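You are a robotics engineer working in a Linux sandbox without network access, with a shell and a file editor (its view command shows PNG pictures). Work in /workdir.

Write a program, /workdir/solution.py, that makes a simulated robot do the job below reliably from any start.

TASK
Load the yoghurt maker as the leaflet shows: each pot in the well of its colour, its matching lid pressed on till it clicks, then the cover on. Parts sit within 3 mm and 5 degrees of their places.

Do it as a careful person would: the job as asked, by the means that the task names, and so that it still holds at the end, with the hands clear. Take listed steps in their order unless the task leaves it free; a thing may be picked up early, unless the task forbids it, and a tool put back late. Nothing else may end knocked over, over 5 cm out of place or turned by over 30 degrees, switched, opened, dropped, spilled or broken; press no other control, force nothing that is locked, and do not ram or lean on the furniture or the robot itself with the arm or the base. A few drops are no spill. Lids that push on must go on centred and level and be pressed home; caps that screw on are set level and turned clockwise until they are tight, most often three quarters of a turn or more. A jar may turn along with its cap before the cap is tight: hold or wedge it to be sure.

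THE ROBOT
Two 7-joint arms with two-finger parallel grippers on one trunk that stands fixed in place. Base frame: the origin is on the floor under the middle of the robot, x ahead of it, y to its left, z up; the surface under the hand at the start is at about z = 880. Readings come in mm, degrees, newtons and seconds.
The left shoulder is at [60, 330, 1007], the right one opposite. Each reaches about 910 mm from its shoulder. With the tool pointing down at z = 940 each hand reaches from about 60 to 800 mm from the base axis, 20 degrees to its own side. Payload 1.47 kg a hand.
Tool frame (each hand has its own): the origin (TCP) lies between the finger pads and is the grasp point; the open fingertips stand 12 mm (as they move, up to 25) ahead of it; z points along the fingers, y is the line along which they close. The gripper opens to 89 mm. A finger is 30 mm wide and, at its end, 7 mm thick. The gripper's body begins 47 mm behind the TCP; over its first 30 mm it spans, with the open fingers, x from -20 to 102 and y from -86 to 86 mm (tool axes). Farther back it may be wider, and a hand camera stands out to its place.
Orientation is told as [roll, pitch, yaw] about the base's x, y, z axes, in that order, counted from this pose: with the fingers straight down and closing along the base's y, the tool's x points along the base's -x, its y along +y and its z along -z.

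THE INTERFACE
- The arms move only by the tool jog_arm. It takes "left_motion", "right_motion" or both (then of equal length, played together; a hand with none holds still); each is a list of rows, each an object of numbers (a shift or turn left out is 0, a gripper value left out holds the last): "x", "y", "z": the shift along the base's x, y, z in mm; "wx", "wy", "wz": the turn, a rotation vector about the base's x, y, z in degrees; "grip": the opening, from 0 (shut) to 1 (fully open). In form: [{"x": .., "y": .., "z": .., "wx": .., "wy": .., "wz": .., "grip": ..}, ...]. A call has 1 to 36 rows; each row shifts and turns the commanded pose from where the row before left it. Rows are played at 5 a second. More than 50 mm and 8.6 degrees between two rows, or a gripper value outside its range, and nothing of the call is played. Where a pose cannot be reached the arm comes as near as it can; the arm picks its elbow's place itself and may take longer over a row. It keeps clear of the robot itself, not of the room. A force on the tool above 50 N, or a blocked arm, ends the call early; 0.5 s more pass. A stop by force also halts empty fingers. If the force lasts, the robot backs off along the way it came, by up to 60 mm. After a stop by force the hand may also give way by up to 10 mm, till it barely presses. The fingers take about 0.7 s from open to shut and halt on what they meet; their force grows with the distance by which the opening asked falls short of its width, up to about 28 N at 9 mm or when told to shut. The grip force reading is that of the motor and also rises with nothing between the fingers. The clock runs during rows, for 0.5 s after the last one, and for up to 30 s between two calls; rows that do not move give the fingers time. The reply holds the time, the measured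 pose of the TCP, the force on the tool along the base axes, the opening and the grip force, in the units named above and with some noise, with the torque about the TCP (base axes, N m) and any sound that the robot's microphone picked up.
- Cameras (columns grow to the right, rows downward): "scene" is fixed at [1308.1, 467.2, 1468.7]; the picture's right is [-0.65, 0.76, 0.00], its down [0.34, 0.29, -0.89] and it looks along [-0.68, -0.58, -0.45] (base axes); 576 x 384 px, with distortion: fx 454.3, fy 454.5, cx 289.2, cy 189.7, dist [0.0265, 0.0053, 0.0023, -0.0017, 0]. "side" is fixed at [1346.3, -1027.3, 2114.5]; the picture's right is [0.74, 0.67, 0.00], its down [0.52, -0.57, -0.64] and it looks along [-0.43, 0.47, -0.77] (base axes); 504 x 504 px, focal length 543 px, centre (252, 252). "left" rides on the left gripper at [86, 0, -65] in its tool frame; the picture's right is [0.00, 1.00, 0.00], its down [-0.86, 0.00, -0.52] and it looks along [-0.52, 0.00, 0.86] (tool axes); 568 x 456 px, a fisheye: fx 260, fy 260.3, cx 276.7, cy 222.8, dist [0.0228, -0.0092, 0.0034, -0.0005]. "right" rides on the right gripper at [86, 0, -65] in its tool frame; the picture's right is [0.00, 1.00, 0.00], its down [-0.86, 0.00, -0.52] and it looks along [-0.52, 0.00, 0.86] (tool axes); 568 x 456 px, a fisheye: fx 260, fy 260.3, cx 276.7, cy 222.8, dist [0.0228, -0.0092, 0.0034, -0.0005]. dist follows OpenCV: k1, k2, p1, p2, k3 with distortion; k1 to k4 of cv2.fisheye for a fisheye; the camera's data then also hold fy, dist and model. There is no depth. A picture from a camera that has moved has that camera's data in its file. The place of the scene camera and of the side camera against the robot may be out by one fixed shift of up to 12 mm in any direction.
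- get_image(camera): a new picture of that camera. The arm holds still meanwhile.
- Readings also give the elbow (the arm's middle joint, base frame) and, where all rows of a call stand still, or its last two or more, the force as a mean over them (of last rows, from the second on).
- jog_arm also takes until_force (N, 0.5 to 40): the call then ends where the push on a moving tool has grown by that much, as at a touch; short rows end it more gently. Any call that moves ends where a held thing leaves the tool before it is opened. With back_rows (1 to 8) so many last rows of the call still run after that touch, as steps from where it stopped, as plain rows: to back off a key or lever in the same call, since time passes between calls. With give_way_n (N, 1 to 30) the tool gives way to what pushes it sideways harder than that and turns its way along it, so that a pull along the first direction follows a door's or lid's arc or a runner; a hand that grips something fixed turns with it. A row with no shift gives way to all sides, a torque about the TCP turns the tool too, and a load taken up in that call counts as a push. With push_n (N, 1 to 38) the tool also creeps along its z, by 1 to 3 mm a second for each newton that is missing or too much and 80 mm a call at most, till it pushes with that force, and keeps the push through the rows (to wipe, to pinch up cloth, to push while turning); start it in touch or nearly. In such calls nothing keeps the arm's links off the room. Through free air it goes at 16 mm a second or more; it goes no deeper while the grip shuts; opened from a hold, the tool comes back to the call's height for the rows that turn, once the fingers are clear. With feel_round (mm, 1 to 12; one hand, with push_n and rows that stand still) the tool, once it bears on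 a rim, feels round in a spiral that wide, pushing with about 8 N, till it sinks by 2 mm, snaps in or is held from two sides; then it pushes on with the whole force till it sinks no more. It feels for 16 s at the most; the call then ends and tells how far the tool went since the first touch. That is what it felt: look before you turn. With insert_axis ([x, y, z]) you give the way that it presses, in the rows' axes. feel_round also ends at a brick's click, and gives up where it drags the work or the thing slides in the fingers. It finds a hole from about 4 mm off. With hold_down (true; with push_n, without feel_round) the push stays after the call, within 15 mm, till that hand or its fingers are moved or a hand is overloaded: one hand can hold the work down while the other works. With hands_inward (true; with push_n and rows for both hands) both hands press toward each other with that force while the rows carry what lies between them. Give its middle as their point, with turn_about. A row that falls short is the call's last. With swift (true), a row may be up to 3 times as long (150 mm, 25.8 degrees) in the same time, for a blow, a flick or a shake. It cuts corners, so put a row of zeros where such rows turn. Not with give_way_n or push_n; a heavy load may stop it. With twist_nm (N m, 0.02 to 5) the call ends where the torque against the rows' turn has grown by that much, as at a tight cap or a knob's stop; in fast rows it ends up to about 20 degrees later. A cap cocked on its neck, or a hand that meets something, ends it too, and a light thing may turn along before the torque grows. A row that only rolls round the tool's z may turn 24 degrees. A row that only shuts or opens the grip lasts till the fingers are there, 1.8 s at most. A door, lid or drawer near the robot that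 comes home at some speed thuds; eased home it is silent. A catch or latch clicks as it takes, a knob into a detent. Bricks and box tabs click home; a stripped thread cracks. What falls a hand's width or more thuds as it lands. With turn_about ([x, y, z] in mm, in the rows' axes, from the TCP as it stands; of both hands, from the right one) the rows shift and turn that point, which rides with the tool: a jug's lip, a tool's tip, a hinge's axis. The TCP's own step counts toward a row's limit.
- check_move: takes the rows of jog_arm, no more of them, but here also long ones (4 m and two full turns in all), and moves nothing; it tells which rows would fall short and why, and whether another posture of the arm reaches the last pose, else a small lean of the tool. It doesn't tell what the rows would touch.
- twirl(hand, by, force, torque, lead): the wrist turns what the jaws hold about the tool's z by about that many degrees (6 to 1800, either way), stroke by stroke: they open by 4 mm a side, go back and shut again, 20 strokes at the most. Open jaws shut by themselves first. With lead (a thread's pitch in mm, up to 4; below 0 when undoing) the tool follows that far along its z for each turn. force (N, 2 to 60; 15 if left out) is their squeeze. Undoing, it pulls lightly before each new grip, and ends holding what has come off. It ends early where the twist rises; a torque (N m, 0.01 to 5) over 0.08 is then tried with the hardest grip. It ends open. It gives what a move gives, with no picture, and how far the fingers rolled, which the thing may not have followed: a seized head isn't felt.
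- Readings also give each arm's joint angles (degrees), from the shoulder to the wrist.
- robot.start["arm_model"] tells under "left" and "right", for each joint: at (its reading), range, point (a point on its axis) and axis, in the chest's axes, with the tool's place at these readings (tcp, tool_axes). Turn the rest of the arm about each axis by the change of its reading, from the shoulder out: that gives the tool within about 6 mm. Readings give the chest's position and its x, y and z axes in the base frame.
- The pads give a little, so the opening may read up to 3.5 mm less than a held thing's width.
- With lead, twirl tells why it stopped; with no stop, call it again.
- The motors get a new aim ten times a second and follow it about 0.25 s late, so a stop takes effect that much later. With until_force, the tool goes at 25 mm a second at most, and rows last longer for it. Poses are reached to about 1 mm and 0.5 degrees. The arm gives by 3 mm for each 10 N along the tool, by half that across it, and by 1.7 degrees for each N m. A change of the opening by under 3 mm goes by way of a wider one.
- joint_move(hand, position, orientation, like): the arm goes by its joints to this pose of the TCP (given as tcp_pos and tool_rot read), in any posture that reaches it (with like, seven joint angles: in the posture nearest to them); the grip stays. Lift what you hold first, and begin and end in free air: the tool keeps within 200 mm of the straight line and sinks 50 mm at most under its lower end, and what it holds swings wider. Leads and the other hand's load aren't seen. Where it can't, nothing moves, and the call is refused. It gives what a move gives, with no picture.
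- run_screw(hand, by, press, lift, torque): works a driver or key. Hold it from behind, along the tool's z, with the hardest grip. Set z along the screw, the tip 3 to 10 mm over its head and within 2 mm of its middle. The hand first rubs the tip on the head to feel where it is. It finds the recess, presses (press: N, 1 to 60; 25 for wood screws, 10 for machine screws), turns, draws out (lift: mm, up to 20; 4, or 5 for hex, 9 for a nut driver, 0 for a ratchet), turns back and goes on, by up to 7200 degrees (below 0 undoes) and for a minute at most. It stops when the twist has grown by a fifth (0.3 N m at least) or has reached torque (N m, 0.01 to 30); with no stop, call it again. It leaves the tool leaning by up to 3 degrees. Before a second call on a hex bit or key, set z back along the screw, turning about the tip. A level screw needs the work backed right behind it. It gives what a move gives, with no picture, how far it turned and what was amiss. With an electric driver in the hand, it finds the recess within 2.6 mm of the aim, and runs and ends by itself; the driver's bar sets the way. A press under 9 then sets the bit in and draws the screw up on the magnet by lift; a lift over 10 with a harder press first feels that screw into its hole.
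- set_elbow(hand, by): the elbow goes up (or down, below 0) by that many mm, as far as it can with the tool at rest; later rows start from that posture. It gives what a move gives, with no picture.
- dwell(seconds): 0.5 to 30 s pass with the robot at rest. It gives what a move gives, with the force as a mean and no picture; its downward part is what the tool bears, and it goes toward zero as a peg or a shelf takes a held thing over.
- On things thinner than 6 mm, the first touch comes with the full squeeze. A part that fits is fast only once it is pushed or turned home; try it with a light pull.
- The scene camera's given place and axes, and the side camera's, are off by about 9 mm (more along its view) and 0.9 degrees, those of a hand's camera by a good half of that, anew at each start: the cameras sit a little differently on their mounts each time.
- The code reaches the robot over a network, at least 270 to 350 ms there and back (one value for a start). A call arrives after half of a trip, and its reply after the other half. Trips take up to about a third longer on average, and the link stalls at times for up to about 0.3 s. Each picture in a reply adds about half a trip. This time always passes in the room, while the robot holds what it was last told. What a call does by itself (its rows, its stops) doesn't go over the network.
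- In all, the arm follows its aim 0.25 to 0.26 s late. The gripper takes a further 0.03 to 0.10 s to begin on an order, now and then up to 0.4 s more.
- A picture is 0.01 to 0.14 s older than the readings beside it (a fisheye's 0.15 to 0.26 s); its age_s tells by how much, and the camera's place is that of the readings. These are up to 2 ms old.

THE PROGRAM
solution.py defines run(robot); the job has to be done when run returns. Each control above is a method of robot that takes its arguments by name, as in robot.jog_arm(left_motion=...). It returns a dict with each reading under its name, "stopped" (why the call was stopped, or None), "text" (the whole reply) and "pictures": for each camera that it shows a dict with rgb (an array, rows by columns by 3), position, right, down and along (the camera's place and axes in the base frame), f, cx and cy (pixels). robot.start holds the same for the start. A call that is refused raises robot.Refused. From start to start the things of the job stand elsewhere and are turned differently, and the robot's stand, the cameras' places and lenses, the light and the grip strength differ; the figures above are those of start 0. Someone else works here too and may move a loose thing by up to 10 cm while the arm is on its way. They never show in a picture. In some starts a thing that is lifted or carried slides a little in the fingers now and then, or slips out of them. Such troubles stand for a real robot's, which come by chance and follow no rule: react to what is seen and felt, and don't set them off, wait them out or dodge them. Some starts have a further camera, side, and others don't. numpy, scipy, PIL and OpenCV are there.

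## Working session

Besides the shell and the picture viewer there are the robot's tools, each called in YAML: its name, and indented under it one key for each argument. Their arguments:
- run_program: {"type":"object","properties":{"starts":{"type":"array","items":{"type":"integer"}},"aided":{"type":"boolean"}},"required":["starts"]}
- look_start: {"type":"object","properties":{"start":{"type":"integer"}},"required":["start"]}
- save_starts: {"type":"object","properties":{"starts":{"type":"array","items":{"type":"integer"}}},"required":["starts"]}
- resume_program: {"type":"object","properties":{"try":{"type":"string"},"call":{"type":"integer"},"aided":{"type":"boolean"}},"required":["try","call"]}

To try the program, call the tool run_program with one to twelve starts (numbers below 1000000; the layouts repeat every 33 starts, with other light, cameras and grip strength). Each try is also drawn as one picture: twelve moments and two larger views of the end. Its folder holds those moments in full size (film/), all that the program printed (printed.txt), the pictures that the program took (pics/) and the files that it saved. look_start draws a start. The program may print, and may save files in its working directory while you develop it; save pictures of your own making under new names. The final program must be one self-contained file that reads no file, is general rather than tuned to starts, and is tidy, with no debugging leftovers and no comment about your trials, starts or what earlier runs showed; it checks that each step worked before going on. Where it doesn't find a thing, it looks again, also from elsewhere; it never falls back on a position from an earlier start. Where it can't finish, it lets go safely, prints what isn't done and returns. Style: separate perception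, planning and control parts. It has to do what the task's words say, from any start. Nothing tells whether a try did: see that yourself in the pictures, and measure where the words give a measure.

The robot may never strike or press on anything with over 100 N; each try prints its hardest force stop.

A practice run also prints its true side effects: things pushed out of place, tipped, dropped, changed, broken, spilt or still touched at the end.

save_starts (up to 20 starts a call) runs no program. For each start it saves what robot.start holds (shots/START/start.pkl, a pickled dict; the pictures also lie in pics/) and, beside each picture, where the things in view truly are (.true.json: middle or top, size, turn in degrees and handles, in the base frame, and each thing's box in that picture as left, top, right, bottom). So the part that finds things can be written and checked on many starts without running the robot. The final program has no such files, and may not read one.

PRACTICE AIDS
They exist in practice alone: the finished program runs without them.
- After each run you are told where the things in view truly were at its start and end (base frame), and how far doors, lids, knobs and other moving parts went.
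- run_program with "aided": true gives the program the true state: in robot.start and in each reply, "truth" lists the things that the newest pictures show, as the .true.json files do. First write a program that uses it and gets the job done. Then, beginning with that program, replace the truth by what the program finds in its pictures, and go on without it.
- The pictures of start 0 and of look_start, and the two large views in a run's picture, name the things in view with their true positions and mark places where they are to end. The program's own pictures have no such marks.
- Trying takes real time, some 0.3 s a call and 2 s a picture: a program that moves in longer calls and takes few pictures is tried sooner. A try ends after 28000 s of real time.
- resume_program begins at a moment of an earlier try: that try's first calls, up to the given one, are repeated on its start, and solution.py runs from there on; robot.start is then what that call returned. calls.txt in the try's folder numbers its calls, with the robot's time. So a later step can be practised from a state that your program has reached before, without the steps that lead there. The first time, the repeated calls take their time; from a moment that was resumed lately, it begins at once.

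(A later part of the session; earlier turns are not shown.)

```bash
cd /workdir; cat src/p0_head.py src/p1_see.py
```

```text
"""Load a yoghurt maker: six pots into their wells, six lids pressed on, then the cover.

Lengths are in mm, angles in degrees, forces in N; poses are in the robot's base frame.
"""
import copy
from contextlib import suppress
from dataclasses import astuple, dataclass, field, replace
from itertools import product

import cv2
import numpy as np
from scipy import ndimage
from scipy.optimize import least_squares, linear_sum_assignment
from scipy.spatial import ConvexHull
from scipy.spatial.transform import Rotation

# ======================================================================================
# The things and the robot
# ======================================================================================

LEAFLET_GROUPS = (("yellow", "red", "white"), ("brown", "blue", "green"))
COLOURS = LEAFLET_GROUPS[0] + LEAFLET_GROUPS[1]

BENCH_GUESS = 880.0
BOARD_THICKNESS = 9.0
WORK_AREA = (220.0, 860.0, -720.0, 440.0)      # x from, x to, y from, y to
MAKER_AREA = (350.0, 780.0, -520.0, 100.0)
HANDOVER_AREA = (300.0, 460.0, -170.0, 170.0)  # both hands reach here with the fingers straight down

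# The maker; heights count from the bench.
MAKER_RADIUS, RIM_INNER_RADIUS, RIM_HEIGHT = 112.0, 106.7, 50.0
DECK_HEIGHT, WELL_FLOOR_HEIGHT = 44.0, 24.0
WELL_CIRCLE, RING_RADIUS, WELL_RADIUS = 72.0, 35.3, 30.0
LID_SEAT = 61.0  # from a pot's foot to the lower edge of its closed lid

UP = np.array([0.0, 0.0, 1.0])
FINGERS_DOWN = np.diag([-1.0, 1.0, -1.0])
FULL_OPENING = 88.9


def turn(vector):
    """Rotation matrix of a rotation vector in degrees."""
    return Rotation.from_rotvec(np.array(vector, float), degrees=True).as_matrix()


def turn_vector(matrix):
    return Rotation.from_matrix(matrix).as_rotvec(degrees=True)


def heading(angle):
    """Level unit vector(s) at an angle from the base's x."""
    a = np.radians(angle)
    return np.stack([np.cos(a), np.sin(a), np.zeros_like(a)], -1)


def bearing(vector):
    return float(np.degrees(np.arctan2(vector[1], vector[0])))


def level_distance(a, b):
    return float(np.hypot(a[0] - b[0], a[1] - b[1]))


def tilt_of(axis):
    return float(np.degrees(np.arccos(np.clip(axis[2], -1.0, 1.0))))


def tilt_to(axis):
    """The smallest rotation that takes the vertical to an axis."""
    hinge = np.cross(UP, axis)
    return turn(hinge / max(np.linalg.norm(hinge), 1e-9) * tilt_of(axis))


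def fingertip_lead(gap):
    """How far the fingertips stand ahead of the TCP: the fingers swing on 55 mm links."""
    return float(np.sqrt(55.0 ** 2 - (gap / 2 - 9.0) ** 2) - 30.0)


@dataclass
class Pose:
    pos: np.ndarray
    rot: np.ndarray = field(default_factory=lambda: np.eye(3))

    def apply(self, points):
        return np.asarray(points, float) @ self.rot.T + self.pos

    def __mul__(self, other):
        return Pose(self.apply(other.pos), self.rot @ other.rot)

    def inverse(self):
        return Pose(-self.pos @ self.rot, self.rot.T)

    def shifted(self, by):
        return Pose(self.pos + by, self.rot)

    def raised(self, by):
        return self.shifted(UP * by)

    def at_height(self, z):
        return self.raised(z - self.pos[2])

    def is_near(self, other, distance, angle):
        return (np.linalg.norm(self.pos - other.pos) < distance
                and np.linalg.norm(turn_vector(self.rot @ other.rot.T)) < angle)

    @property
    def axis(self):
        return self.rot[:, 2]


def spun(yaw):
    return Pose(np.zeros(3), turn(UP * yaw))


@dataclass(frozen=True)
class Column:
    """An upright cylinder: the room that a thing takes up."""
    x: float
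    y: float
    radius: float
    bottom: float
    top: float

    def contains(self, point):
        return level_distance(point, (self.x, self.y)) < self.radius + 10.0 and self.bottom < point[2] < self.top - 8.0


# ======================================================================================
# Perception
# ======================================================================================

CAMERA_ON_TOOL = Pose(np.array([86.3, 0.0, -65.3]), turn([0.0, -31.27, 0.0]) @ turn(UP * 90.0))
FAIR_FIT = 0.45     # the least share of an outline that must lie on edges
SURE_FIT = 0.6      # the same for calibrating a camera
WEAK_FIT = 0.3      # the same where a part shows just where it was expected
WORST_COLOUR = 3.5  # the most by which a colour may mismatch
HUES = {"red": (0.0, 8.0), "brown": (19.0, 7.0), "yellow": (50.0, 9.0),
        "green": (115.0, 25.0), "blue": (222.0, 25.0)}  # middle, spread
ALL, NEAR, FAR = 0, 1, -1  # the arc of a circle that shows as an edge, as the camera sees it


def colour_misses(image, colour):
    """How unlike a named colour each pixel is; up to about 1.5 for a match."""
    hue, saturation, value = cv2.split(cv2.cvtColor(image, cv2.COLOR_RGB2HSV))
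    if not colour:
        return np.zeros_like(hue)
    if colour == "white":
        return saturation / 0.1 + np.maximum(90.0 - value, 0.0) / 15.0
    centre, width = HUES[colour]
    off_hue = np.abs((hue - centre + 180.0) % 360.0 - 180.0) / width
    return off_hue + np.maximum(0.28 - saturation, 0.0) / 0.05 + np.maximum(40.0 - value, 0.0) / 6.0


def colour_mismatch(samples, colour):
    """The same for samples of one surface, of which print or glare may have paled many."""
    if len(samples) < 10:
        return 2.5
    return float(np.quantile(colour_misses(samples[None], colour), 0.5 if colour == "white" else 0.3))


class Outline:
    """The edges of a round thing, as points with outward normals and tangents in its own frame."""

    def __init__(self, circles, wall=(0.0, ())):
        """circles: (x, y, z, radius, the arc that shows); wall: its radius, and heights along it."""
        points, normals, arcs = [], [], []
        for x, y, z, radius, arc in circles:
            count = 96 if radius > 60 else 40
            out = heading(np.arange(count) * 360.0 / count)
            points.append(np.array([x, y, z]) + radius * out)
            normals.append(out)
            arcs.append(np.full(count, arc))
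        self.points, self.normals, self.arcs = map(np.concatenate, (points, normals, arcs))
        self.tangents, self.axis = np.cross(UP, self.normals), UP
        self.wall_radius, self.spine = wall[0], np.outer(wall[1], UP)

    def changed(self, **fields):
        outline = copy.copy(self)
        vars(outline).update(fields)
        return outline

    def posed(self, pose):
        return self.changed(points=pose.apply(self.points), spine=pose.apply(self.spine), axis=pose.axis,
                            normals=self.normals @ pose.rot.T, tangents=self.tangents @ pose.rot.T)

    def thinned(self, count):
        every = max(len(self.points) // count, 1)
        return self.changed(points=self.points[::every], normals=self.normals[::every],
                            tangents=self.tangents[::every], arcs=self.arcs[::every])

    def seen_from(self, eye):
        """A toppled thing also shows by the two sides of its wall, and may turn its top away."""
        if tilt_of(self.axis) < 35.0:
            return self
        aside = np.cross(self.axis, eye - self.spine)
        distance = np.linalg.norm(aside, axis=1, keepdims=True)
        cosine = np.minimum(self.wall_radius / distance, 1.0)
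        normals = np.concatenate([(cosine * np.cross(aside, self.axis) + side * np.sqrt(1 - cosine ** 2) * aside)
                                  / distance for side in (-1, 1)])
        turned_away = (self.arcs == ALL) & ((eye - self.points) @ self.axis < 0.0)
        return self.changed(points=np.r_[self.points, np.tile(self.spine, (2, 1)) + self.wall_radius * normals],
                            normals=np.r_[self.normals, normals],
                            tangents=np.r_[self.tangents, np.tile(self.axis, (len(normals), 1))],
                            arcs=np.r_[np.where(turned_away, NEAR, self.arcs), np.full(len(normals), ALL)])


def round_outline(*circles, wall=(0.0, ())):
    return Outline([(0.0, 0.0, z, radius, arc) for z, radius, arc in circles], wall)


def arc_shows(arc, facing):
    """facing: cosine between a wall's normal and the way to the camera."""
    return (arc == ALL) | ((arc == NEAR) & (facing > 0.15)) | ((arc == FAR) & (facing < 0.0))


class View:
    """A picture of a hand's fisheye camera, with the camera's place and the tool's."""

    def __init__(self, picture, gap, mount):
        self.picture, self.gap = picture, gap
        self.smooth = cv2.GaussianBlur(np.asarray(picture["rgb"], np.float32), (0, 0), 0.7)
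        self.focal = np.array([picture["f"], picture.get("fy", picture["f"])], float)
        self.centre = np.array([picture["cx"], picture["cy"]], float)
        self.distortion = np.asarray(picture.get("dist", np.zeros(4)), float)
        u, _, vt = np.linalg.svd(np.array([picture[k] for k in ("right", "down", "along")], float).T)
        self.told = Pose(np.array(picture["position"], float), u @ vt)
        self.tool = self.told * CAMERA_ON_TOOL.inverse()
        self.camera = self.mounted(mount).camera
        self.open = self._open_pixels()

    def mounted(self, mount):
        """This view with the camera shifted and turned on its mount."""
        view = copy.copy(self)
        view.camera = self.told * Pose(np.asarray(mount[:3], float), turn(mount[3:]))
        return view

    def project(self, points):
        q = (np.asarray(points, float) - self.camera.pos) @ self.camera.rot
        off_axis = np.maximum(np.hypot(q[..., 0], q[..., 1]), 1e-9)
        angle = np.arctan2(off_axis, q[..., 2])
        a2, k = angle ** 2, self.distortion
        bent = angle * (1 + a2 * (k[0] + a2 * (k[1] + a2 * (k[2] + a2 * k[3]))))
        return q[..., :2] * (bent / off_axis)[..., None] * self.focal + self.centre

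    def _open_pixels(self):
        """1 where the picture shows the room, 0 on the gripper and outside the lens."""
        rows, cols = self.smooth.shape[:2]
        v, u = np.mgrid[:rows, :cols]
        mask = (np.hypot(u - self.centre[0], v - self.centre[1]) < 1.08 * self.focal[0]).astype(np.uint8)
        mask[v > self.centre[1] + 0.58 * self.focal[1]] = 0
        tip, inner = fingertip_lead(self.gap), self.gap / 2
        for side in (-1, 1):
            for sections in (((tip + 1, 8), (tip - 45, 20)), ((tip - 45, 30), (-62, 70))):
                corners = [(x, side * (inner + y), z) for z, thickness in sections
                           for x in (-16, 0, 16) for y in (-0.5, thickness)]
                hull = cv2.convexHull(np.round(self.project(self.tool.apply(corners))).astype(np.int32))
                cv2.fillConvexPoly(mask, hull, 0)
        mask[[0, -1]] = mask[:, [0, -1]] = 0
        return cv2.erode(mask, np.ones((3, 3), np.uint8))

    @staticmethod
    def sample(image, pixels, method=cv2.INTER_LINEAR):
        grid = np.asarray(pixels, np.float32)
        if grid.ndim == 3:
            return cv2.remap(image, grid, None, method)
        return cv2.remap(image, grid[None], None, method)[0]

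    def shows(self, points, blockers=()):
        """Which points are in the open part of the picture and behind none of the columns."""
        seen = self.sample(self.open, self.project(points), cv2.INTER_NEAREST) > 0
        rays = self.camera.pos - points
        rise = np.maximum(rays[..., 2], 1e-6)
        for column in blockers:
            offset = np.array([column.x, column.y]) - points[..., :2]
            first = np.maximum((column.bottom - points[..., 2]) / rise, 0.0)
            last = (column.top - points[..., 2]) / rise
            along = (offset * rays[..., :2]).sum(-1) / np.maximum((rays[..., :2] ** 2).sum(-1), 1e-6)
            miss = np.linalg.norm(offset - rays[..., :2] * np.clip(along, first, last)[..., None], axis=-1)
            seen &= (last <= first) | (miss > column.radius)
        return seen

    def facing(self, points, normals):
        rays = self.camera.pos - points
        return (rays * normals).sum(-1) / np.linalg.norm(rays, axis=-1)

    def colours_at(self, points, normals, blockers=(), arcs=ALL):
        """The colours of those points that show."""
        seen = self.shows(points, blockers) & arc_shows(arcs, self.facing(points, normals) - 0.15)
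        return self.sample(self.smooth, self.project(points))[seen]


class Grid:
    """A level raster over a box (x0, x1, y0, y1): x grows along a row, y from row to row."""

    def __init__(self, box, step):
        self.step, self.origin = step, np.array([box[0], box[2]], float)
        self.x = np.arange(box[0], box[1] + step / 2, step, dtype=np.float32)
        self.y = np.arange(box[2], box[3] + step / 2, step, dtype=np.float32)

    def points(self, z):
        x, y = np.meshgrid(self.x, self.y)
        return np.stack([x, y, np.full_like(x, z)], -1)


def widened(box, by):
    return box[0] - by, box[1] + by, box[2] - by, box[3] + by


def box_round(point, reach):
    return widened((point[0], point[0], point[1], point[1]), reach)


def tiles(box, size):
    """The box cut into equal boxes of at most this size."""
    x, y = (np.linspace(low, high, int(np.ceil((high - low) / size - 1e-6)) + 1) for low, high in (box[:2], box[2:]))
    return [(*xs, *ys) for xs, ys in product(zip(x, x[1:]), zip(y, y[1:]))]


def gradients(image):
    return [cv2.Sobel(image, cv2.CV_32F, *order, scale=1 / 8) for order in ((1, 0), (0, 1))]


class EdgeMap:
    """A view laid flat on a level plane, as the strength of its edges in each direction.

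    With a colour, only the edges near that colour count.
    """

    DIRECTIONS = 16

    def __init__(self, view, box, z, step=2.0, colour=""):
        self.view, self.z, self.grid = view, z, Grid(box, step)
        points = self.grid.points(z)
        pixels = view.project(points)
        flat = view.sample(view.smooth, pixels)
        rays = view.camera.pos - points
        steep = rays[..., 2] > 0.42 * np.linalg.norm(rays, axis=-1)
        shown = (view.sample(view.open, pixels, cv2.INTER_NEAREST) * steep).astype(np.float32)
        flat = cv2.GaussianBlur(flat, (0, 0), 0.7)
        counted = shown * ndimage.maximum_filter(colour_misses(flat, colour) < 1.3, int(34.0 / step))
        gx, gy = gradients(flat)
        xx, xy, yy = (gx * gx).sum(-1), (gx * gy).sum(-1), (gy * gy).sum(-1)
        self.layers = []  # for each direction: the strength, and where the picture shows the plane
        for c, s, _ in heading(np.arange(self.DIRECTIONS) * 180.0 / self.DIRECTIONS).tolist():
            across = np.sqrt(np.maximum(c * c * xx + 2 * c * s * xy + s * s * yy, 0))
            along = np.sqrt(np.maximum(s * s * xx - 2 * c * s * xy + c * c * yy, 0))
            self.layers.append(np.dstack([counted * np.maximum(across - 1.5 * along, 0) / (across + 6.0), shown]))

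    def match(self, outline, grid, z):
        """For an outline at each place of the grid: edge evidence, and the share that shows.

        The grid must be small if the outline is tilted, for then its edges' directions depend on the place.
        """
        eye, size = self.view.camera.pos, (len(grid.x), len(grid.y))
        rays = (eye - grid.points(z)).astype(np.float32).transpose(2, 0, 1)
        outline = outline.seen_from(rays.mean((1, 2)))
        facing = np.tensordot(outline.normals.astype(np.float32), rays, 1)
        facing -= (outline.normals * outline.points).sum(-1)[:, None, None]
        facing /= np.linalg.norm(rays - outline.points.mean(0)[:, None, None], axis=0)
        due = arc_shows(outline.arcs[:, None, None], facing)
        across = np.cross(outline.tangents, rays.mean((1, 2)) - outline.points)
        directions = np.round(np.arctan2(across[:, 1], across[:, 0]) / np.pi * self.DIRECTIONS).astype(int)
        scales = (eye[2] - self.z) / (eye[2] - z - outline.points[:, 2:])
        shifts = eye[:2] + (grid.origin + outline.points[:, :2] - eye[:2]) * scales - self.grid.origin
        warps = np.dstack([np.eye(2) * scales[..., None] * grid.step, shifts]) / self.grid.step
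        sums = np.zeros((*size[::-1], 2), np.float32)
        for k in np.nonzero(due.any((1, 2)))[0]:
            layer = self.layers[directions[k] % self.DIRECTIONS]
            flat = cv2.warpAffine(layer, warps[k], size, flags=cv2.INTER_LINEAR | cv2.WARP_INVERSE_MAP)
            cv2.accumulate(flat, sums, due[k].view(np.uint8))
        evidence, shown, expected = sums[..., 0], sums[..., 1], due.sum(0)
        return evidence / np.maximum(shown, 0.6 * expected + 1e-6), shown / np.maximum(expected, 1)


def match_all(maps, outline, grid, levels):
    """For each level, the mean edge evidence over the maps that show the outline."""
    total = weight = count = 0.0
    for edge_map in maps:
        evidence, share = np.stack([edge_map.match(outline, grid, z) for z in levels], 1)
        counts = np.clip((share - 0.3) / 0.5, 0, 1)
        total, weight, count = total + evidence * counts, weight + counts, count + 1
    return total / np.maximum(weight, min(count, 1.5))


def peaks(score, grid, count, spacing):
    """The highest local maxima of a score, as (score, x, y)."""
    size = 2 * int(spacing / grid.step) + 1
    rows, cols = np.nonzero((score == ndimage.maximum_filter(score, size)) & (score > 0))
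    found = [(float(score[r, c]), float(grid.x[c]), float(grid.y[r])) for r, c in zip(rows, cols)]
    return sorted(found, reverse=True)[:count]


@dataclass
class Edges:
    """Edge pixels found near an outline in one view."""
    points: np.ndarray
    pixels: np.ndarray
    normals: np.ndarray
    sought: int

    def misses(self, view, pose):
        return ((view.project(pose.apply(self.points)) - self.pixels) * self.normals).sum(-1)


def find_edges(view, outline, pose, window, blockers=()):
    """Look for the strongest edge across each point of an outline, within a window in pixels."""
    seen = outline.posed(pose).seen_from(view.camera.pos)
    used = arc_shows(seen.arcs, view.facing(seen.points, seen.normals)) & view.shows(seen.points, blockers)
    if not used.any():
        return Edges(np.zeros((0, 3)), np.zeros((0, 2)), np.zeros((0, 2)), 0)
    points = seen.points[used]
    pixels = view.project(points)
    along = view.project(points + 0.1 * seen.tangents[used]) - pixels
    along /= np.linalg.norm(along, axis=1, keepdims=True)
    across = along[:, ::-1] * [1, -1]
    steps = np.arange(-window - 2, window + 2.01, 0.5)
    line = pixels[:, None] + across[:, None] * steps[:, None]
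    left, middle, right = (view.sample(view.smooth, line + k * along[:, None]) for k in (-1, 0, 1))
    slope = ndimage.gaussian_filter1d((left + middle + right) / 3, 1.2, axis=1, order=1) * 2
    strength = np.linalg.norm(slope, axis=-1)
    askew = np.linalg.norm(right - left, axis=-1) / 2
    peak = np.zeros(strength.shape, bool)
    peak[:, 3:-3] = ((strength[:, 3:-3] >= strength[:, 2:-4]) & (strength[:, 3:-3] > strength[:, 4:-2]))
    peak &= (strength > 1.5) & (strength > 1.7 * askew)
    best = np.argmax(peak * np.sqrt(strength) * np.exp(-0.5 * (steps / window) ** 2), axis=1)
    rows = np.nonzero(peak[np.arange(len(best)), best])[0]
    before, at, after = (strength[rows, best[rows] + k] for k in (-1, 0, 1))
    offset = steps[best[rows]] + 0.25 * (before - after) / (before - 2 * at + after)
    return Edges(pose.inverse().apply(points[rows]), pixels[rows] + across[rows] * offset[:, None],
                 across[rows], int(used.sum()))


def fit_outline(outline, model, spread, windows, blockers=(), start=None):
    """Fit parameters so that an outline lies on the pictures' edges.

    model(parameters) gives a list of (view, pose); spread is how far each parameter is
    expected to stray from zero. Returns the parameters and the share of the outline that
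    has an edge on it.
    """
    spread = np.asarray(spread, float)
    values = np.zeros(len(spread)) if start is None else np.asarray(start, float)
    for window in windows:
        found = [find_edges(view, outline, pose, window, blockers) for view, pose in model(values)]
        for _ in range(3):
            def misses(v):
                return np.concatenate([e.misses(*placed) for e, placed in zip(found, model(v))])
            miss = misses(values)
            slopes = np.stack([(misses(values + 0.01 * unit) - miss) / 0.01 for unit in np.eye(len(values))], 1)
            weighted = slopes.T / (1 + (miss / (0.35 * window)) ** 2) ** 2
            values = values - np.linalg.solve(weighted @ slopes + np.diag(spread ** -2.0),
                                              weighted @ miss + values / spread ** 2)
    hits = sought = 0
    for view, pose in model(values):
        edges = find_edges(view, outline, pose, 2.0, blockers)
        hits, sought = hits + int((np.abs(edges.misses(view, pose)) < 1.2).sum()), sought + edges.sought
    return values, hits / max(sought, 30)


# ---- the maker

RIM = [(0.0, 0.0, RIM_HEIGHT, MAKER_RADIUS, FAR), (0.0, 0.0, RIM_HEIGHT, RIM_INNER_RADIUS, ALL),
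       (0.0, 0.0, DECK_HEIGHT, RIM_INNER_RADIUS, FAR)]
WELL_OFFSETS = WELL_CIRCLE * heading(np.arange(6) * 60.0)
RINGS = [(x, y, DECK_HEIGHT, RING_RADIUS, ALL) for x, y, _ in WELL_OFFSETS]
WELL_MOUTHS = [(x, y, DECK_HEIGHT, WELL_RADIUS, ALL) for x, y, _ in WELL_OFFSETS]
RIM_OUTLINE, WELLS_OUTLINE = Outline(RIM).thinned(140), Outline(RINGS + WELL_MOUTHS).thinned(160)
MAKER_OUTLINE, MAKER_ALL_EDGES = Outline(RIM + RINGS), Outline(RIM + RINGS + WELL_MOUTHS)


def moved_on_bench(pose, dx, dy, spin, dz=0.0):
    return Pose(pose.pos + [dx, dy, dz], turn(UP * spin) @ pose.rot)


def search_maker(views, box, bench):
    """The place where a rim with six rings in it shows best; its yaw is told within a sixth of a turn."""
    maps = [EdgeMap(view, widened(box, 130), bench + DECK_HEIGHT) for view in views]
    grid, options = Grid(box, 3.0), []
    for _, x, y in peaks(match_all(maps, RIM_OUTLINE, grid, [bench])[0], grid, 4, 30):
        near = Grid(box_round((x, y), 12), 2.0)
        for yaw in np.arange(0.0, 60.0, 3.0):
            score = match_all(maps, WELLS_OUTLINE.posed(spun(yaw)), near, [bench])[0]
            options += [(*peak, yaw) for peak in peaks(score, near, 1, 30)]
    if not options:
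        return None
    _, x, y, yaw = max(options)
    return Pose(np.array([x, y, bench]), turn(UP * yaw))


def fit_maker(views, guess, blockers=(), height_spread=0.5):
    """The maker's pose near a guess, and the fit's quality."""
    def model(v):
        return [(view, moved_on_bench(guess, *v)) for view in views]
    spread = (10, 10, 5, height_spread)
    rough, _ = fit_outline(MAKER_ALL_EDGES, model, spread, (4, 3, 2), blockers)
    values, quality = fit_outline(MAKER_OUTLINE, model, spread, (2, 1.5), blockers, rough)
    return moved_on_bench(guess, *values), quality


def sight_maker(view, maker):
    """Where the maker seems to be to a camera whose mount is not known yet."""
    edge_map = EdgeMap(view, box_round(maker.pos, 170), maker.pos[2] + DECK_HEIGHT, 1.5)
    grid, levels = Grid(box_round(maker.pos, 36), 1.5), maker.pos[2] + np.arange(-20.0, 21.0, 4.0)
    scores = match_all([edge_map], MAKER_ALL_EDGES.thinned(250).posed(Pose(np.zeros(3), maker.rot)), grid, levels)
    options = [(*peak, z) for z, score in zip(levels, scores) for peak in peaks(score, grid, 1, 30)]
    fits = [fit_maker([view], Pose(np.array(place), maker.rot), height_spread=6.0)
            for _, *place in sorted(options, reverse=True)[:3]]
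    return max(fits, key=lambda fit: fit[1], default=(maker, 0.0))


def calibrate(views, maker, maker_spread):
    """Find how a camera sits on its mount from views of the maker; returns mount, maker and quality."""
    sightings = []
    for view in views:
        pose, quality = sight_maker(view, maker)
        if quality > 0.5:
            sightings.append((view, pose, view.shows(pose.apply(MAKER_OUTLINE.points))))
    if len(sightings) < 2:
        return np.zeros(6), maker, 0.0
    spread = np.r_[5.0, 5.0, 8.0, 0.6, 0.6, 0.6, maker_spread]

    def model(v):
        return [(view.mounted(v[:6]), moved_on_bench(maker, *v[6:])) for view, _, _ in sightings]

    def misses(v):
        return np.concatenate([v / spread] + [
            (moved.project(place.apply(MAKER_OUTLINE.points[seen]))
             - view.project(pose.apply(MAKER_OUTLINE.points[seen]))).ravel() / 4
            for (moved, place), (view, pose, seen) in zip(model(v), sightings)])

    rough = least_squares(misses, np.zeros(10), loss="soft_l1").x
    values, quality = fit_outline(MAKER_OUTLINE, model, spread, (3, 2, 1.5, 1.5), start=rough)
    return values[:6], moved_on_bench(maker, *values[6:]), quality
```

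```bash
cd /workdir; cat src/p2_things.py
```

```text
def well_colours(views, maker):
    """Each colour's well, as an offset in the maker's frame; None if the rings do not tell."""
    ring = (RING_RADIUS + WELL_RADIUS) / 2 * heading(np.arange(0.0, 360.0, 10.0)) + UP * DECK_HEIGHT
    seen = [np.concatenate([view.colours_at(maker.apply(ring + well), UP) for view in views]) for well in WELL_OFFSETS]
    mismatch = np.array([[colour_mismatch(samples, colour) for samples in seen] for colour in COLOURS])
    rows, cols = linear_sum_assignment(mismatch)
    if mismatch[rows, cols].max() > WORST_COLOUR:
        return None
    return {COLOURS[row]: WELL_OFFSETS[col] for row, col in zip(rows, cols)}


# ---- pots, lids and the cover

@dataclass(frozen=True, eq=False)
class Kind:
    """A sort of part. Heights count from its foot."""
    name: str
    bulk: tuple        # (radius, height) of the cylinders that it fills, the widest first, the tallest last
    grip_width: float
    tip_height: float  # where the fingertips end when it is gripped
    pinch: float       # its axis crosses the pads of a pitched hand this far behind the fingertips
    seat: float        # the foot's height over the bench when it is in place
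    entry: float       # how far above its seat its way gets narrow
    perches: tuple     # the heights over the bench at which it may come to rest if it falls on the maker
    steepest: float    # the most that it may be tilted after a fall and still be set right
    good_fit: float    # this share of its outline shows at a true fit only
    outline: Outline
    paint: Outline     # where its colour shows

    @property
    def radius(self):
        return self.bulk[0][0]

    @property
    def height(self):
        return self.bulk[-1][1]


POT = Kind(name="pot", bulk=((28.2, 72.0),), grip_width=56.0, tip_height=34.0, pinch=6.0,
           seat=WELL_FLOOR_HEIGHT, entry=20.0,
           perches=(WELL_FLOOR_HEIGHT, 34.0, DECK_HEIGHT), steepest=90.0, good_fit=0.8,
           outline=round_outline((67.0, 22.5, ALL), (52.0, 28.2, NEAR), (30.0, 28.2, NEAR),
                                 wall=(28.0, np.arange(12.0, 53.0, 5.0))),
           paint=round_outline(*[(z, 28.2, NEAR) for z in (35.0, 39.0, 43.0, 47.0)]))
LID = Kind(name="lid", bulk=((29.1, 16.3),), grip_width=58.0, tip_height=3.0, pinch=12.0,
           seat=WELL_FLOOR_HEIGHT + LID_SEAT, entry=11.0,
           perches=(DECK_HEIGHT, 88.0, 98.0), steepest=90.0, good_fit=0.8,
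           outline=round_outline((16.3, 27.5, ALL), (0.0, 29.1, NEAR), wall=(29.0, (3.0, 7.5, 12.0))),
           paint=round_outline((16.3, 20.0, ALL), (5.0, 29.1, NEAR), (10.0, 29.1, NEAR)))
COVER = Kind(name="cover", bulk=((105.5, 70.5), (17.0, 94.4)), grip_width=34.0, tip_height=74.0, pinch=6.0,
             seat=DECK_HEIGHT, entry=57.0,
             perches=(DECK_HEIGHT, 72.0, 101.0), steepest=30.0, good_fit=0.65,
             outline=round_outline((67.0, 105.5, FAR), (0.0, 105.5, NEAR), (0.0, 102.3, FAR),
                                   (94.4, 15.0, ALL), (70.5, 15.8, NEAR)),
             paint=round_outline((94.4, 8.0, ALL)))
LID_CONTOUR = replace(LID, outline=round_outline((15.0, 28.9, FAR), (0.0, 29.1, NEAR)))
UPTURNED_LID = replace(LID, outline=round_outline((16.3, 29.1, ALL), (16.3, 26.1, ALL), (1.3, 28.9, NEAR)))
LID_FACE = round_outline(*[(0.0, radius, ALL) for radius in (6.0, 15.0, 20.0, 23.0)]).points


def tipped(pose, dx, dy, dz, about_x, about_y, pivot):
    """A pose shifted, and tipped about its own x and y round a point at some height on its axis."""
    rot = tilt_to(pose.rot @ turn([about_x, about_y, 0.0])[:, 2])
    return Pose(pose.pos + [dx, dy, dz] + pivot * (pose.axis - rot[:, 2]), rot)


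def fit_part(kind, views, guess, blockers=(), height_spread=4.0, tilt_spread=5.0, windows=(5, 3, 2, 1.5)):
    """A part's pose near a guess, and the fit's quality."""
    def model(v):
        pose = tipped(guess, *v, 0.7 * kind.height)
        return [(view, pose) for view in views]
    spread = (6.0, 6.0, height_spread, tilt_spread, tilt_spread)
    values, quality = fit_outline(kind.outline, model, spread, windows, blockers)
    return model(values)[0][1], quality


def fit_shifted(kind, views, guess, blockers):
    """A fit that keeps the height and the tilt of its guess."""
    return fit_part(kind, views, guess, blockers, height_spread=0.001, tilt_spread=0.001, windows=(3, 2, 1.5))


def fit_leaning_lid(views, guess, blockers, bench):
    """A fit of a lid that may lean on the board's edge; only its contour is sharp enough to tell."""
    fit = fit_part(LID_CONTOUR, views, guess, blockers)
    flat = Pose(fit[0].apply(UP * LID.height / 2)).at_height(bench + 5.0)
    steep = tipped(flat, 0.0, 0.0, 0.0, *15.0 * heading(bearing(fit[0].axis) + 90.0)[:2], LID.height / 2)
    pose, _ = max(fit, fit_part(LID_CONTOUR, views, steep, blockers), key=lambda fit: fit[1])
    return fit_shifted(LID, views, pose, blockers)


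def fit_resting(kind, views, guess, blockers, bench):
    """A fit in several views; a part is taken to stand flat on the bench or the board unless it clearly does not."""
    if kind is LID and tilt_of(guess.axis) < 30.0:
        pose, quality = fit_leaning_lid(views, guess, blockers, bench)
    else:
        pose, quality = fit_part(kind, views, guess, blockers)
    level = bench + BOARD_THICKNESS * (pose.pos[2] > bench + BOARD_THICKNESS / 2)
    flat = fit_shifted(kind, views, Pose(pose.at_height(level).pos), blockers)
    askew = tilt_of(pose.axis) > 5.5 or pose.pos[2] > level + 5.0
    return (pose, quality) if askew and quality > flat[1] + 0.05 else flat


def best_fit(kind, views, guesses, blockers=(), **spreads):
    """The best fit from guesses in order of likelihood; after the first few, a good fit ends the search."""
    def merit(fit):
        return fit[1] - 0.3 * np.linalg.norm(fit[0].axis - guesses[0].axis)

    fits = []
    for guess in guesses:
        fits.append(fit_part(kind, views, guess, blockers, **spreads))
        if len(fits) >= 7 and max(fits, key=merit)[1] > kind.good_fit:
            break
    return max(fits, key=merit)


def search_parts(kind, views, box, levels, count):
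    """The places where an outline shows best, standing on one of the levels."""
    maps = (EdgeMap(view, widened(box, kind.radius + 50), levels[0] + 0.7 * kind.height) for view in views)
    grid = Grid(box, 3.0)
    scores = match_all(maps, kind.outline.thinned(60), grid, levels)
    found = []
    for score, x, y in peaks(scores.max(0), grid, count, 20):
        level = scores[:, np.searchsorted(grid.y, y), np.searchsorted(grid.x, x)].argmax()
        found.append((score, Pose(np.array([x, y, levels[level]]))))
    return found


def attitudes(kind):
    """Poses at all tilts up to the steepest, the closer the wider the part, with the foot's edge on the level 0."""
    step = 80.0 / np.sqrt(kind.radius)
    for tilt in np.arange(0.0, kind.steepest + 2.0, step):
        sway = np.sin(np.radians(tilt))
        for way in np.linspace(0.0, 360.0, max(round(360.0 * sway / step), 1), endpoint=False):
            yield Pose(UP * kind.radius * sway, turn(tilt * heading(way)))


def search_askew(part, views, box, levels):
    """The poses in which a part shows best within a small box, resting on one of the levels."""
    kind, grid, found = part.kind, Grid(box, 4.0), []
    wide = widened(box, kind.radius + kind.height + 30.0)
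    maps = [EdgeMap(view, wide, levels[0] + 0.7 * kind.height, 2.5, part.colour) for view in views]
    for attitude in attitudes(kind):
        for z, score in zip(levels, match_all(maps, kind.outline.thinned(40).posed(attitude), grid, levels)):
            found += [(peak, attitude.shifted([x, y, z])) for peak, x, y in peaks(score, grid, 4, 20)]
    return found


def nearest_views(views, box, z, count):
    """The views that show most of a box from nearby."""
    points = Grid(box, 20.0).points(z).reshape(-1, 3)
    return sorted(views, key=lambda v: -(v.shows(points) / ((v.camera.pos - points) ** 2).sum(-1)).sum())[:count]


def colour_of(kind, views, pose, blockers=()):
    """Samples of the colour of a part at this pose."""
    points, normals = pose.apply(kind.paint.points), kind.paint.normals @ pose.rot.T
    return np.concatenate([view.colours_at(points, normals, blockers, kind.paint.arcs) for view in views])


def hollow_side_up(views, pose, blockers):
    """Whether a lid at this pose is the wrong way up: its closed face is evenly bright, its hollow one is not."""
    votes = 0.0
    for view, (side, z) in product(views, ((1, LID.height), (-1, 0.0))):
        brightness = view.colours_at(pose.apply(LID_FACE + UP * z), side * pose.axis, blockers, NEAR).sum(-1)
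        if len(brightness) > 0.7 * len(LID_FACE):
            dark, bright = np.quantile(brightness, (0.1, 0.9))
            votes += side * np.sign(0.7 * bright - dark)
    return votes > 0.0


def turned_round(pose):
    """The pose of a lid on its edge that fills the same room, but faces the other way."""
    return Pose(pose.apply(UP * LID.height), tilt_to(-pose.axis))


def bare_bench(views, bench):
    """Points of the hand-over area, and how far the plain bench reaches round each."""
    grid = Grid(widened(HANDOVER_AREA, 80), 2.0)
    points, slopes = grid.points(bench), []
    for view in views:
        flat = np.log(cv2.GaussianBlur(view.sample(view.smooth, view.project(points)), (0, 0), 1.5) + 20)
        slope = np.linalg.norm(np.dstack(gradients(flat)), axis=-1)
        slopes.append(np.ma.masked_array(slope, ~view.shows(points)))
    patches, _ = ndimage.label(np.ma.median(np.ma.stack(slopes), axis=0).filled(1.0) < 0.075)
    bare = patches == np.bincount(patches[patches > 0], minlength=2)[1:].argmax() + 1
    inner = np.s_[40:-40:5, 40:-40:5]
    return points[inner].reshape(-1, 3), grid.step * ndimage.distance_transform_edt(bare)[inner].ravel()


@dataclass(eq=False)
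class Part:
    kind: Kind
    colour: str = ""
    pose: Pose = None       # None while it is missing
    lost_at: Pose = None    # where it went missing
    upturned: bool = False  # a lid with its hollow side up; its pose then counts from its closed side
    clicked: bool = False
    placed: bool = False

    def __str__(self):
        return f"{self.colour} {self.kind.name}".strip()

    @property
    def looks(self):
        return UPTURNED_LID if self.upturned else self.kind

    def lose(self, near):
        self.pose, self.lost_at, self.placed, self.upturned = None, near, False, False

    def settle(self):
        """A lid that stands on its edge no longer counts as upturned."""
        if self.upturned and tilt_of(self.pose.axis) > 75.0:
            self.pose, self.upturned = turned_round(self.pose), False

    def remoteness(self, pose):
        """1 for a pose near to where the part went missing; it grows with the distance beyond that."""
        return max(level_distance(self.lost_at.pos, pose.pos) / 180.0, 1.0) if self.lost_at else 1.0

    def columns(self):
        tilt, columns = np.radians(tilt_of(self.pose.axis)), []
        for radius, height in self.kind.bulk:
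            x, y, z = self.pose.apply(UP * height / 2)
            up = height / 2 * abs(np.cos(tilt)) + radius * np.sin(tilt)
            out = min(radius + height / 2 * np.sin(tilt), np.hypot(radius, height / 2))
            columns.append(Column(x, y, out, z - up, z + up))
        return columns


@dataclass
class Candidate:
    """Something in the pictures that may be a missing part."""
    pose: Pose
    quality: float
    evidence: float
    colours: np.ndarray

    def merit_as(self, part):
        """0 if it cannot be that part. Far from where the part went missing, only a sure fit will do."""
        remoteness = part.remoteness(self.pose)
        if self.quality < (SURE_FIT if remoteness > 1.0 else FAIR_FIT):
            return 0.0
        likeness = max(WORST_COLOUR - colour_mismatch(self.colours, part.colour), 0.0)
        return likeness * self.evidence / remoteness


def is_at(pose, goal):
    return np.linalg.norm(pose.pos - goal.pos) < 3.0 and tilt_of(pose.axis) < 3.0


class Scene:
    """What is known of the maker and the parts."""

    def __init__(self, maker, wells):
        self.maker, self.wells = maker, wells
        self.cover = Part(COVER)
        self.parts = [Part(kind, colour) for kind in (POT, LID) for colour in COLOURS] + [self.cover]
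        self.spots = self.bare_reach = None

    @property
    def bench(self):
        return float(self.maker.pos[2])

    def goal(self, part):
        return Pose(self.maker.apply(self.wells.get(part.colour, 0.0) + UP * part.kind.seat))

    def part_columns(self, without=()):
        return [column for part in self.parts if part.pose and part not in without for column in part.columns()]

    def columns(self, without=()):
        maker = Column(*self.maker.pos[:2], MAKER_RADIUS + 2.0, self.bench, self.bench + RIM_HEIGHT)
        return [maker] + self.part_columns(without)

    def blockers(self, part):
        """What may hide a part: all but the parts that it comes to sit on or round."""
        under = [other for other in self.parts if other.placed and part.colour in ("", other.colour)]
        return self.columns(without=[part] + under)

    def missing(self, kind=None):
        return [part for part in self.parts if part.pose is None and kind in (None, part.kind)]

    def set_maker(self, maker):
        self.maker = maker
        for part in self.parts:
            if part.placed:
                part.pose = self.goal(part)

    def track_maker(self, views):
        """Refit the maker near its last place; False if it does not show there. The cover is clear."""
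        maker, quality = fit_maker(views, self.maker, self.part_columns(without=[self.cover]))
        if quality > FAIR_FIT:
            self.set_maker(maker.at_height(self.bench))
        return quality > FAIR_FIT

    def find_maker(self, views):
        """Track the maker, or else search for it and take the turn nearest to its last one."""
        if self.track_maker(views):
            return True
        found = search_maker(views, box_round(self.maker.pos, 150), self.bench)
        if found is None:
            return False
        spin = (bearing(found.rot[:, 0]) - bearing(self.maker.rot[:, 0]) + 30.0) % 60.0 - 30.0
        self.set_maker(moved_on_bench(self.maker, *(found.pos - self.maker.pos)[:2], spin))
        return self.track_maker(views)

    def find_parts(self, views):
        """Find the loose parts: where they last were, or else anywhere. Pots come first, for they hide lids."""
        for kind in (POT, LID, COVER):
            for part in self.parts:
                if part.kind is kind and part.pose and not part.placed:
                    self._confirm(part, views)
            if self.missing(kind):
                self._assign(self.missing(kind), self._on_bench(kind, views), views)
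        self.spots, self.bare_reach = bare_bench(views, self.bench)

    def find_strays(self, views):
        """Search for missing parts that lie askew or on the maker, and for pots that have left their seats."""
        for part in self.missing():
            self._find_stray(part, views)
        for pot in self.unseated(views):
            pot.lose(pot.pose)
            self._find_stray(pot, views)

    def unseated(self, views):
        """The placed pots that do not show in their wells, though nothing hides them. A missing part might."""
        def hidden(pot):
            columns = self.part_columns(without=[pot])
            return self.missing() or any(level_distance(pot.pose.pos, (c.x, c.y)) < c.radius + 20.0 for c in columns)

        def shows(pot):
            pose, quality = fit_part(POT, views, pot.pose, self.columns(without=[pot]))
            return quality > FAIR_FIT and pose.is_near(pot.pose, 5.0, 5.0)

        return [part for part in self.parts if part.kind is POT and part.placed and not (hidden(part) or shows(part))]

    def _find_stray(self, part, views):
        """One that sits right in its place stays there."""
        self._assign([part], self._fallen(part, views), views)
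        if part.pose and part.kind is LID:
            part.placed = part.clicked and level_distance(part.pose.pos, self.goal(part).pos) < 10.0
        elif part.pose:
            part.placed = is_at(part.pose, self.goal(part))

    def _confirm(self, part, views):
        """Refit a part where it last was; if it is not there, it goes missing."""
        blockers = self.blockers(part)
        part.pose, quality = fit_resting(part.looks, views, part.pose, blockers, self.bench)
        mismatch = colour_mismatch(colour_of(part.kind, views, part.pose, blockers), part.colour)
        if quality < FAIR_FIT or mismatch > WORST_COLOUR:
            part.lose(part.pose)

    def _on_bench(self, kind, views):
        """Candidates of a kind that stand on the bench or the board."""
        columns, found = self.columns(), []
        for score, guess in search_parts(kind, views, WORK_AREA, [self.bench, self.bench + BOARD_THICKNESS], 24):
            free = all(level_distance(guess.pos, (c.x, c.y)) > 0.75 * (c.radius + kind.radius) for c in columns)
            if free and score > 0.12 and len(found) < len(self.missing(kind)) + 3:
                pose, quality = fit_resting(kind, views, guess, columns, self.bench)
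                if quality > FAIR_FIT:
                    found.append(Candidate(pose, quality, score * quality, colour_of(kind, views, pose, columns)))
        return found

    def _fallen(self, part, views):
        """Candidates for a part that may lie askew, or on the maker."""
        kind, blockers, guesses, found = part.kind, self.blockers(part), [], []
        places = [(box, [BOARD_THICKNESS / 2]) for box in tiles(WORK_AREA, 220.0)]
        places += [(box, kind.perches) for box in tiles(box_round(self.maker.pos, 140), 140.0)]
        for box, levels in places:
            near = nearest_views(views, box, self.bench + levels[0], 7)
            guesses += search_askew(part, near, box, self.bench + np.array(levels))
        for _, guess in sorted(guesses, key=lambda guess: -guess[0] / part.remoteness(guess[1]))[:1500]:
            middle = guess.apply(UP * kind.height / 2)
            if len(found) >= 160 or any(column.contains(middle) for column in blockers):
                continue
            near = nearest_views(views, box_round(middle, 20), middle[2], 10)
            samples = colour_of(kind, near, guess, blockers)
            if len(samples) > 150 and np.median(colour_misses(samples[None], part.colour)) < 1.6:
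                pose, quality = fit_part(kind, near, guess, blockers, height_spread=8.0, tilt_spread=10.0)
                found.append(Candidate(pose, quality, quality, colour_of(kind, near, pose, blockers)))
        return [candidate for candidate in found if candidate.quality > FAIR_FIT + 0.05]

    def _assign(self, parts, candidates, views):
        merit = np.array([[candidate.merit_as(part) for candidate in candidates] for part in parts])
        for row, col in zip(*linear_sum_assignment(merit, maximize=True)):
            if merit[row, col] > 0.0:
                parts[row].pose = candidates[col].pose
                if parts[row].kind is LID and parts[row].lost_at:
                    self._tell_way_up(parts[row], views)

    def _tell_way_up(self, lid, views):
        """A lid that fell may have landed either way up."""
        lid.upturned = hollow_side_up(views, lid.pose, self.blockers(lid))
        if lid.upturned:
            lid.settle()
            lid.pose, _ = fit_resting(lid.looks, views, lid.pose, self.blockers(lid), self.bench)

    def sight(self, part, view, expected):
        """The part's pose, if it shows near where it is expected; one view cannot tell its height anew."""
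        blockers = self.blockers(part)
        guesses = [expected] + [expected.shifted(5.0 * way) for way in heading(np.arange(0.0, 360.0, 60.0))]
        tilt_spread = min(0.1 + 0.15 * tilt_of(expected.axis), 5.0)
        pose, quality = best_fit(part.looks, [view], guesses, blockers, height_spread=0.3, tilt_spread=tilt_spread)
        colour_fits = colour_mismatch(colour_of(part.kind, [view], pose, blockers), part.colour) < WORST_COLOUR
        if level_distance(pose.pos, expected.pos) < 3.0:
            return pose if quality > (WEAK_FIT if colour_fits else part.kind.good_fit) else None
        return pose if colour_fits and quality > FAIR_FIT else None


def sight_in_hand(kind, view, expected):
    """A held part's pose, allowing for a slide or a swing between the pads. A lid is low enough to cant, too."""
    ahead, hinge, _ = view.tool.rot.T
    cants, tilt_spread = ((0, 7, -7, 14, -14), 2.5) if kind is LID else ((0,), 1.5)
    slips = product(np.arange(-9.0, kind.height - kind.tip_height, 3.0), (0, 4, -4), (0, 8, -8, 16, -16), cants)
    guesses = []
    for down, aside, swing, cant in sorted(slips, key=lambda slip: np.abs(slip) @ [1.0, 3.0, 1.5, 1.0]):
        shift, tip = ahead * aside - expected.axis * down, (hinge * swing + ahead * cant) @ expected.rot
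        guesses.append(tipped(expected, *shift, *tip[:2], kind.tip_height + 8.0))
    pose, quality = best_fit(kind, [view], guesses, tilt_spread=tilt_spread, windows=(7, 4, 2, 1.5))
    return pose if quality > FAIR_FIT else None
```

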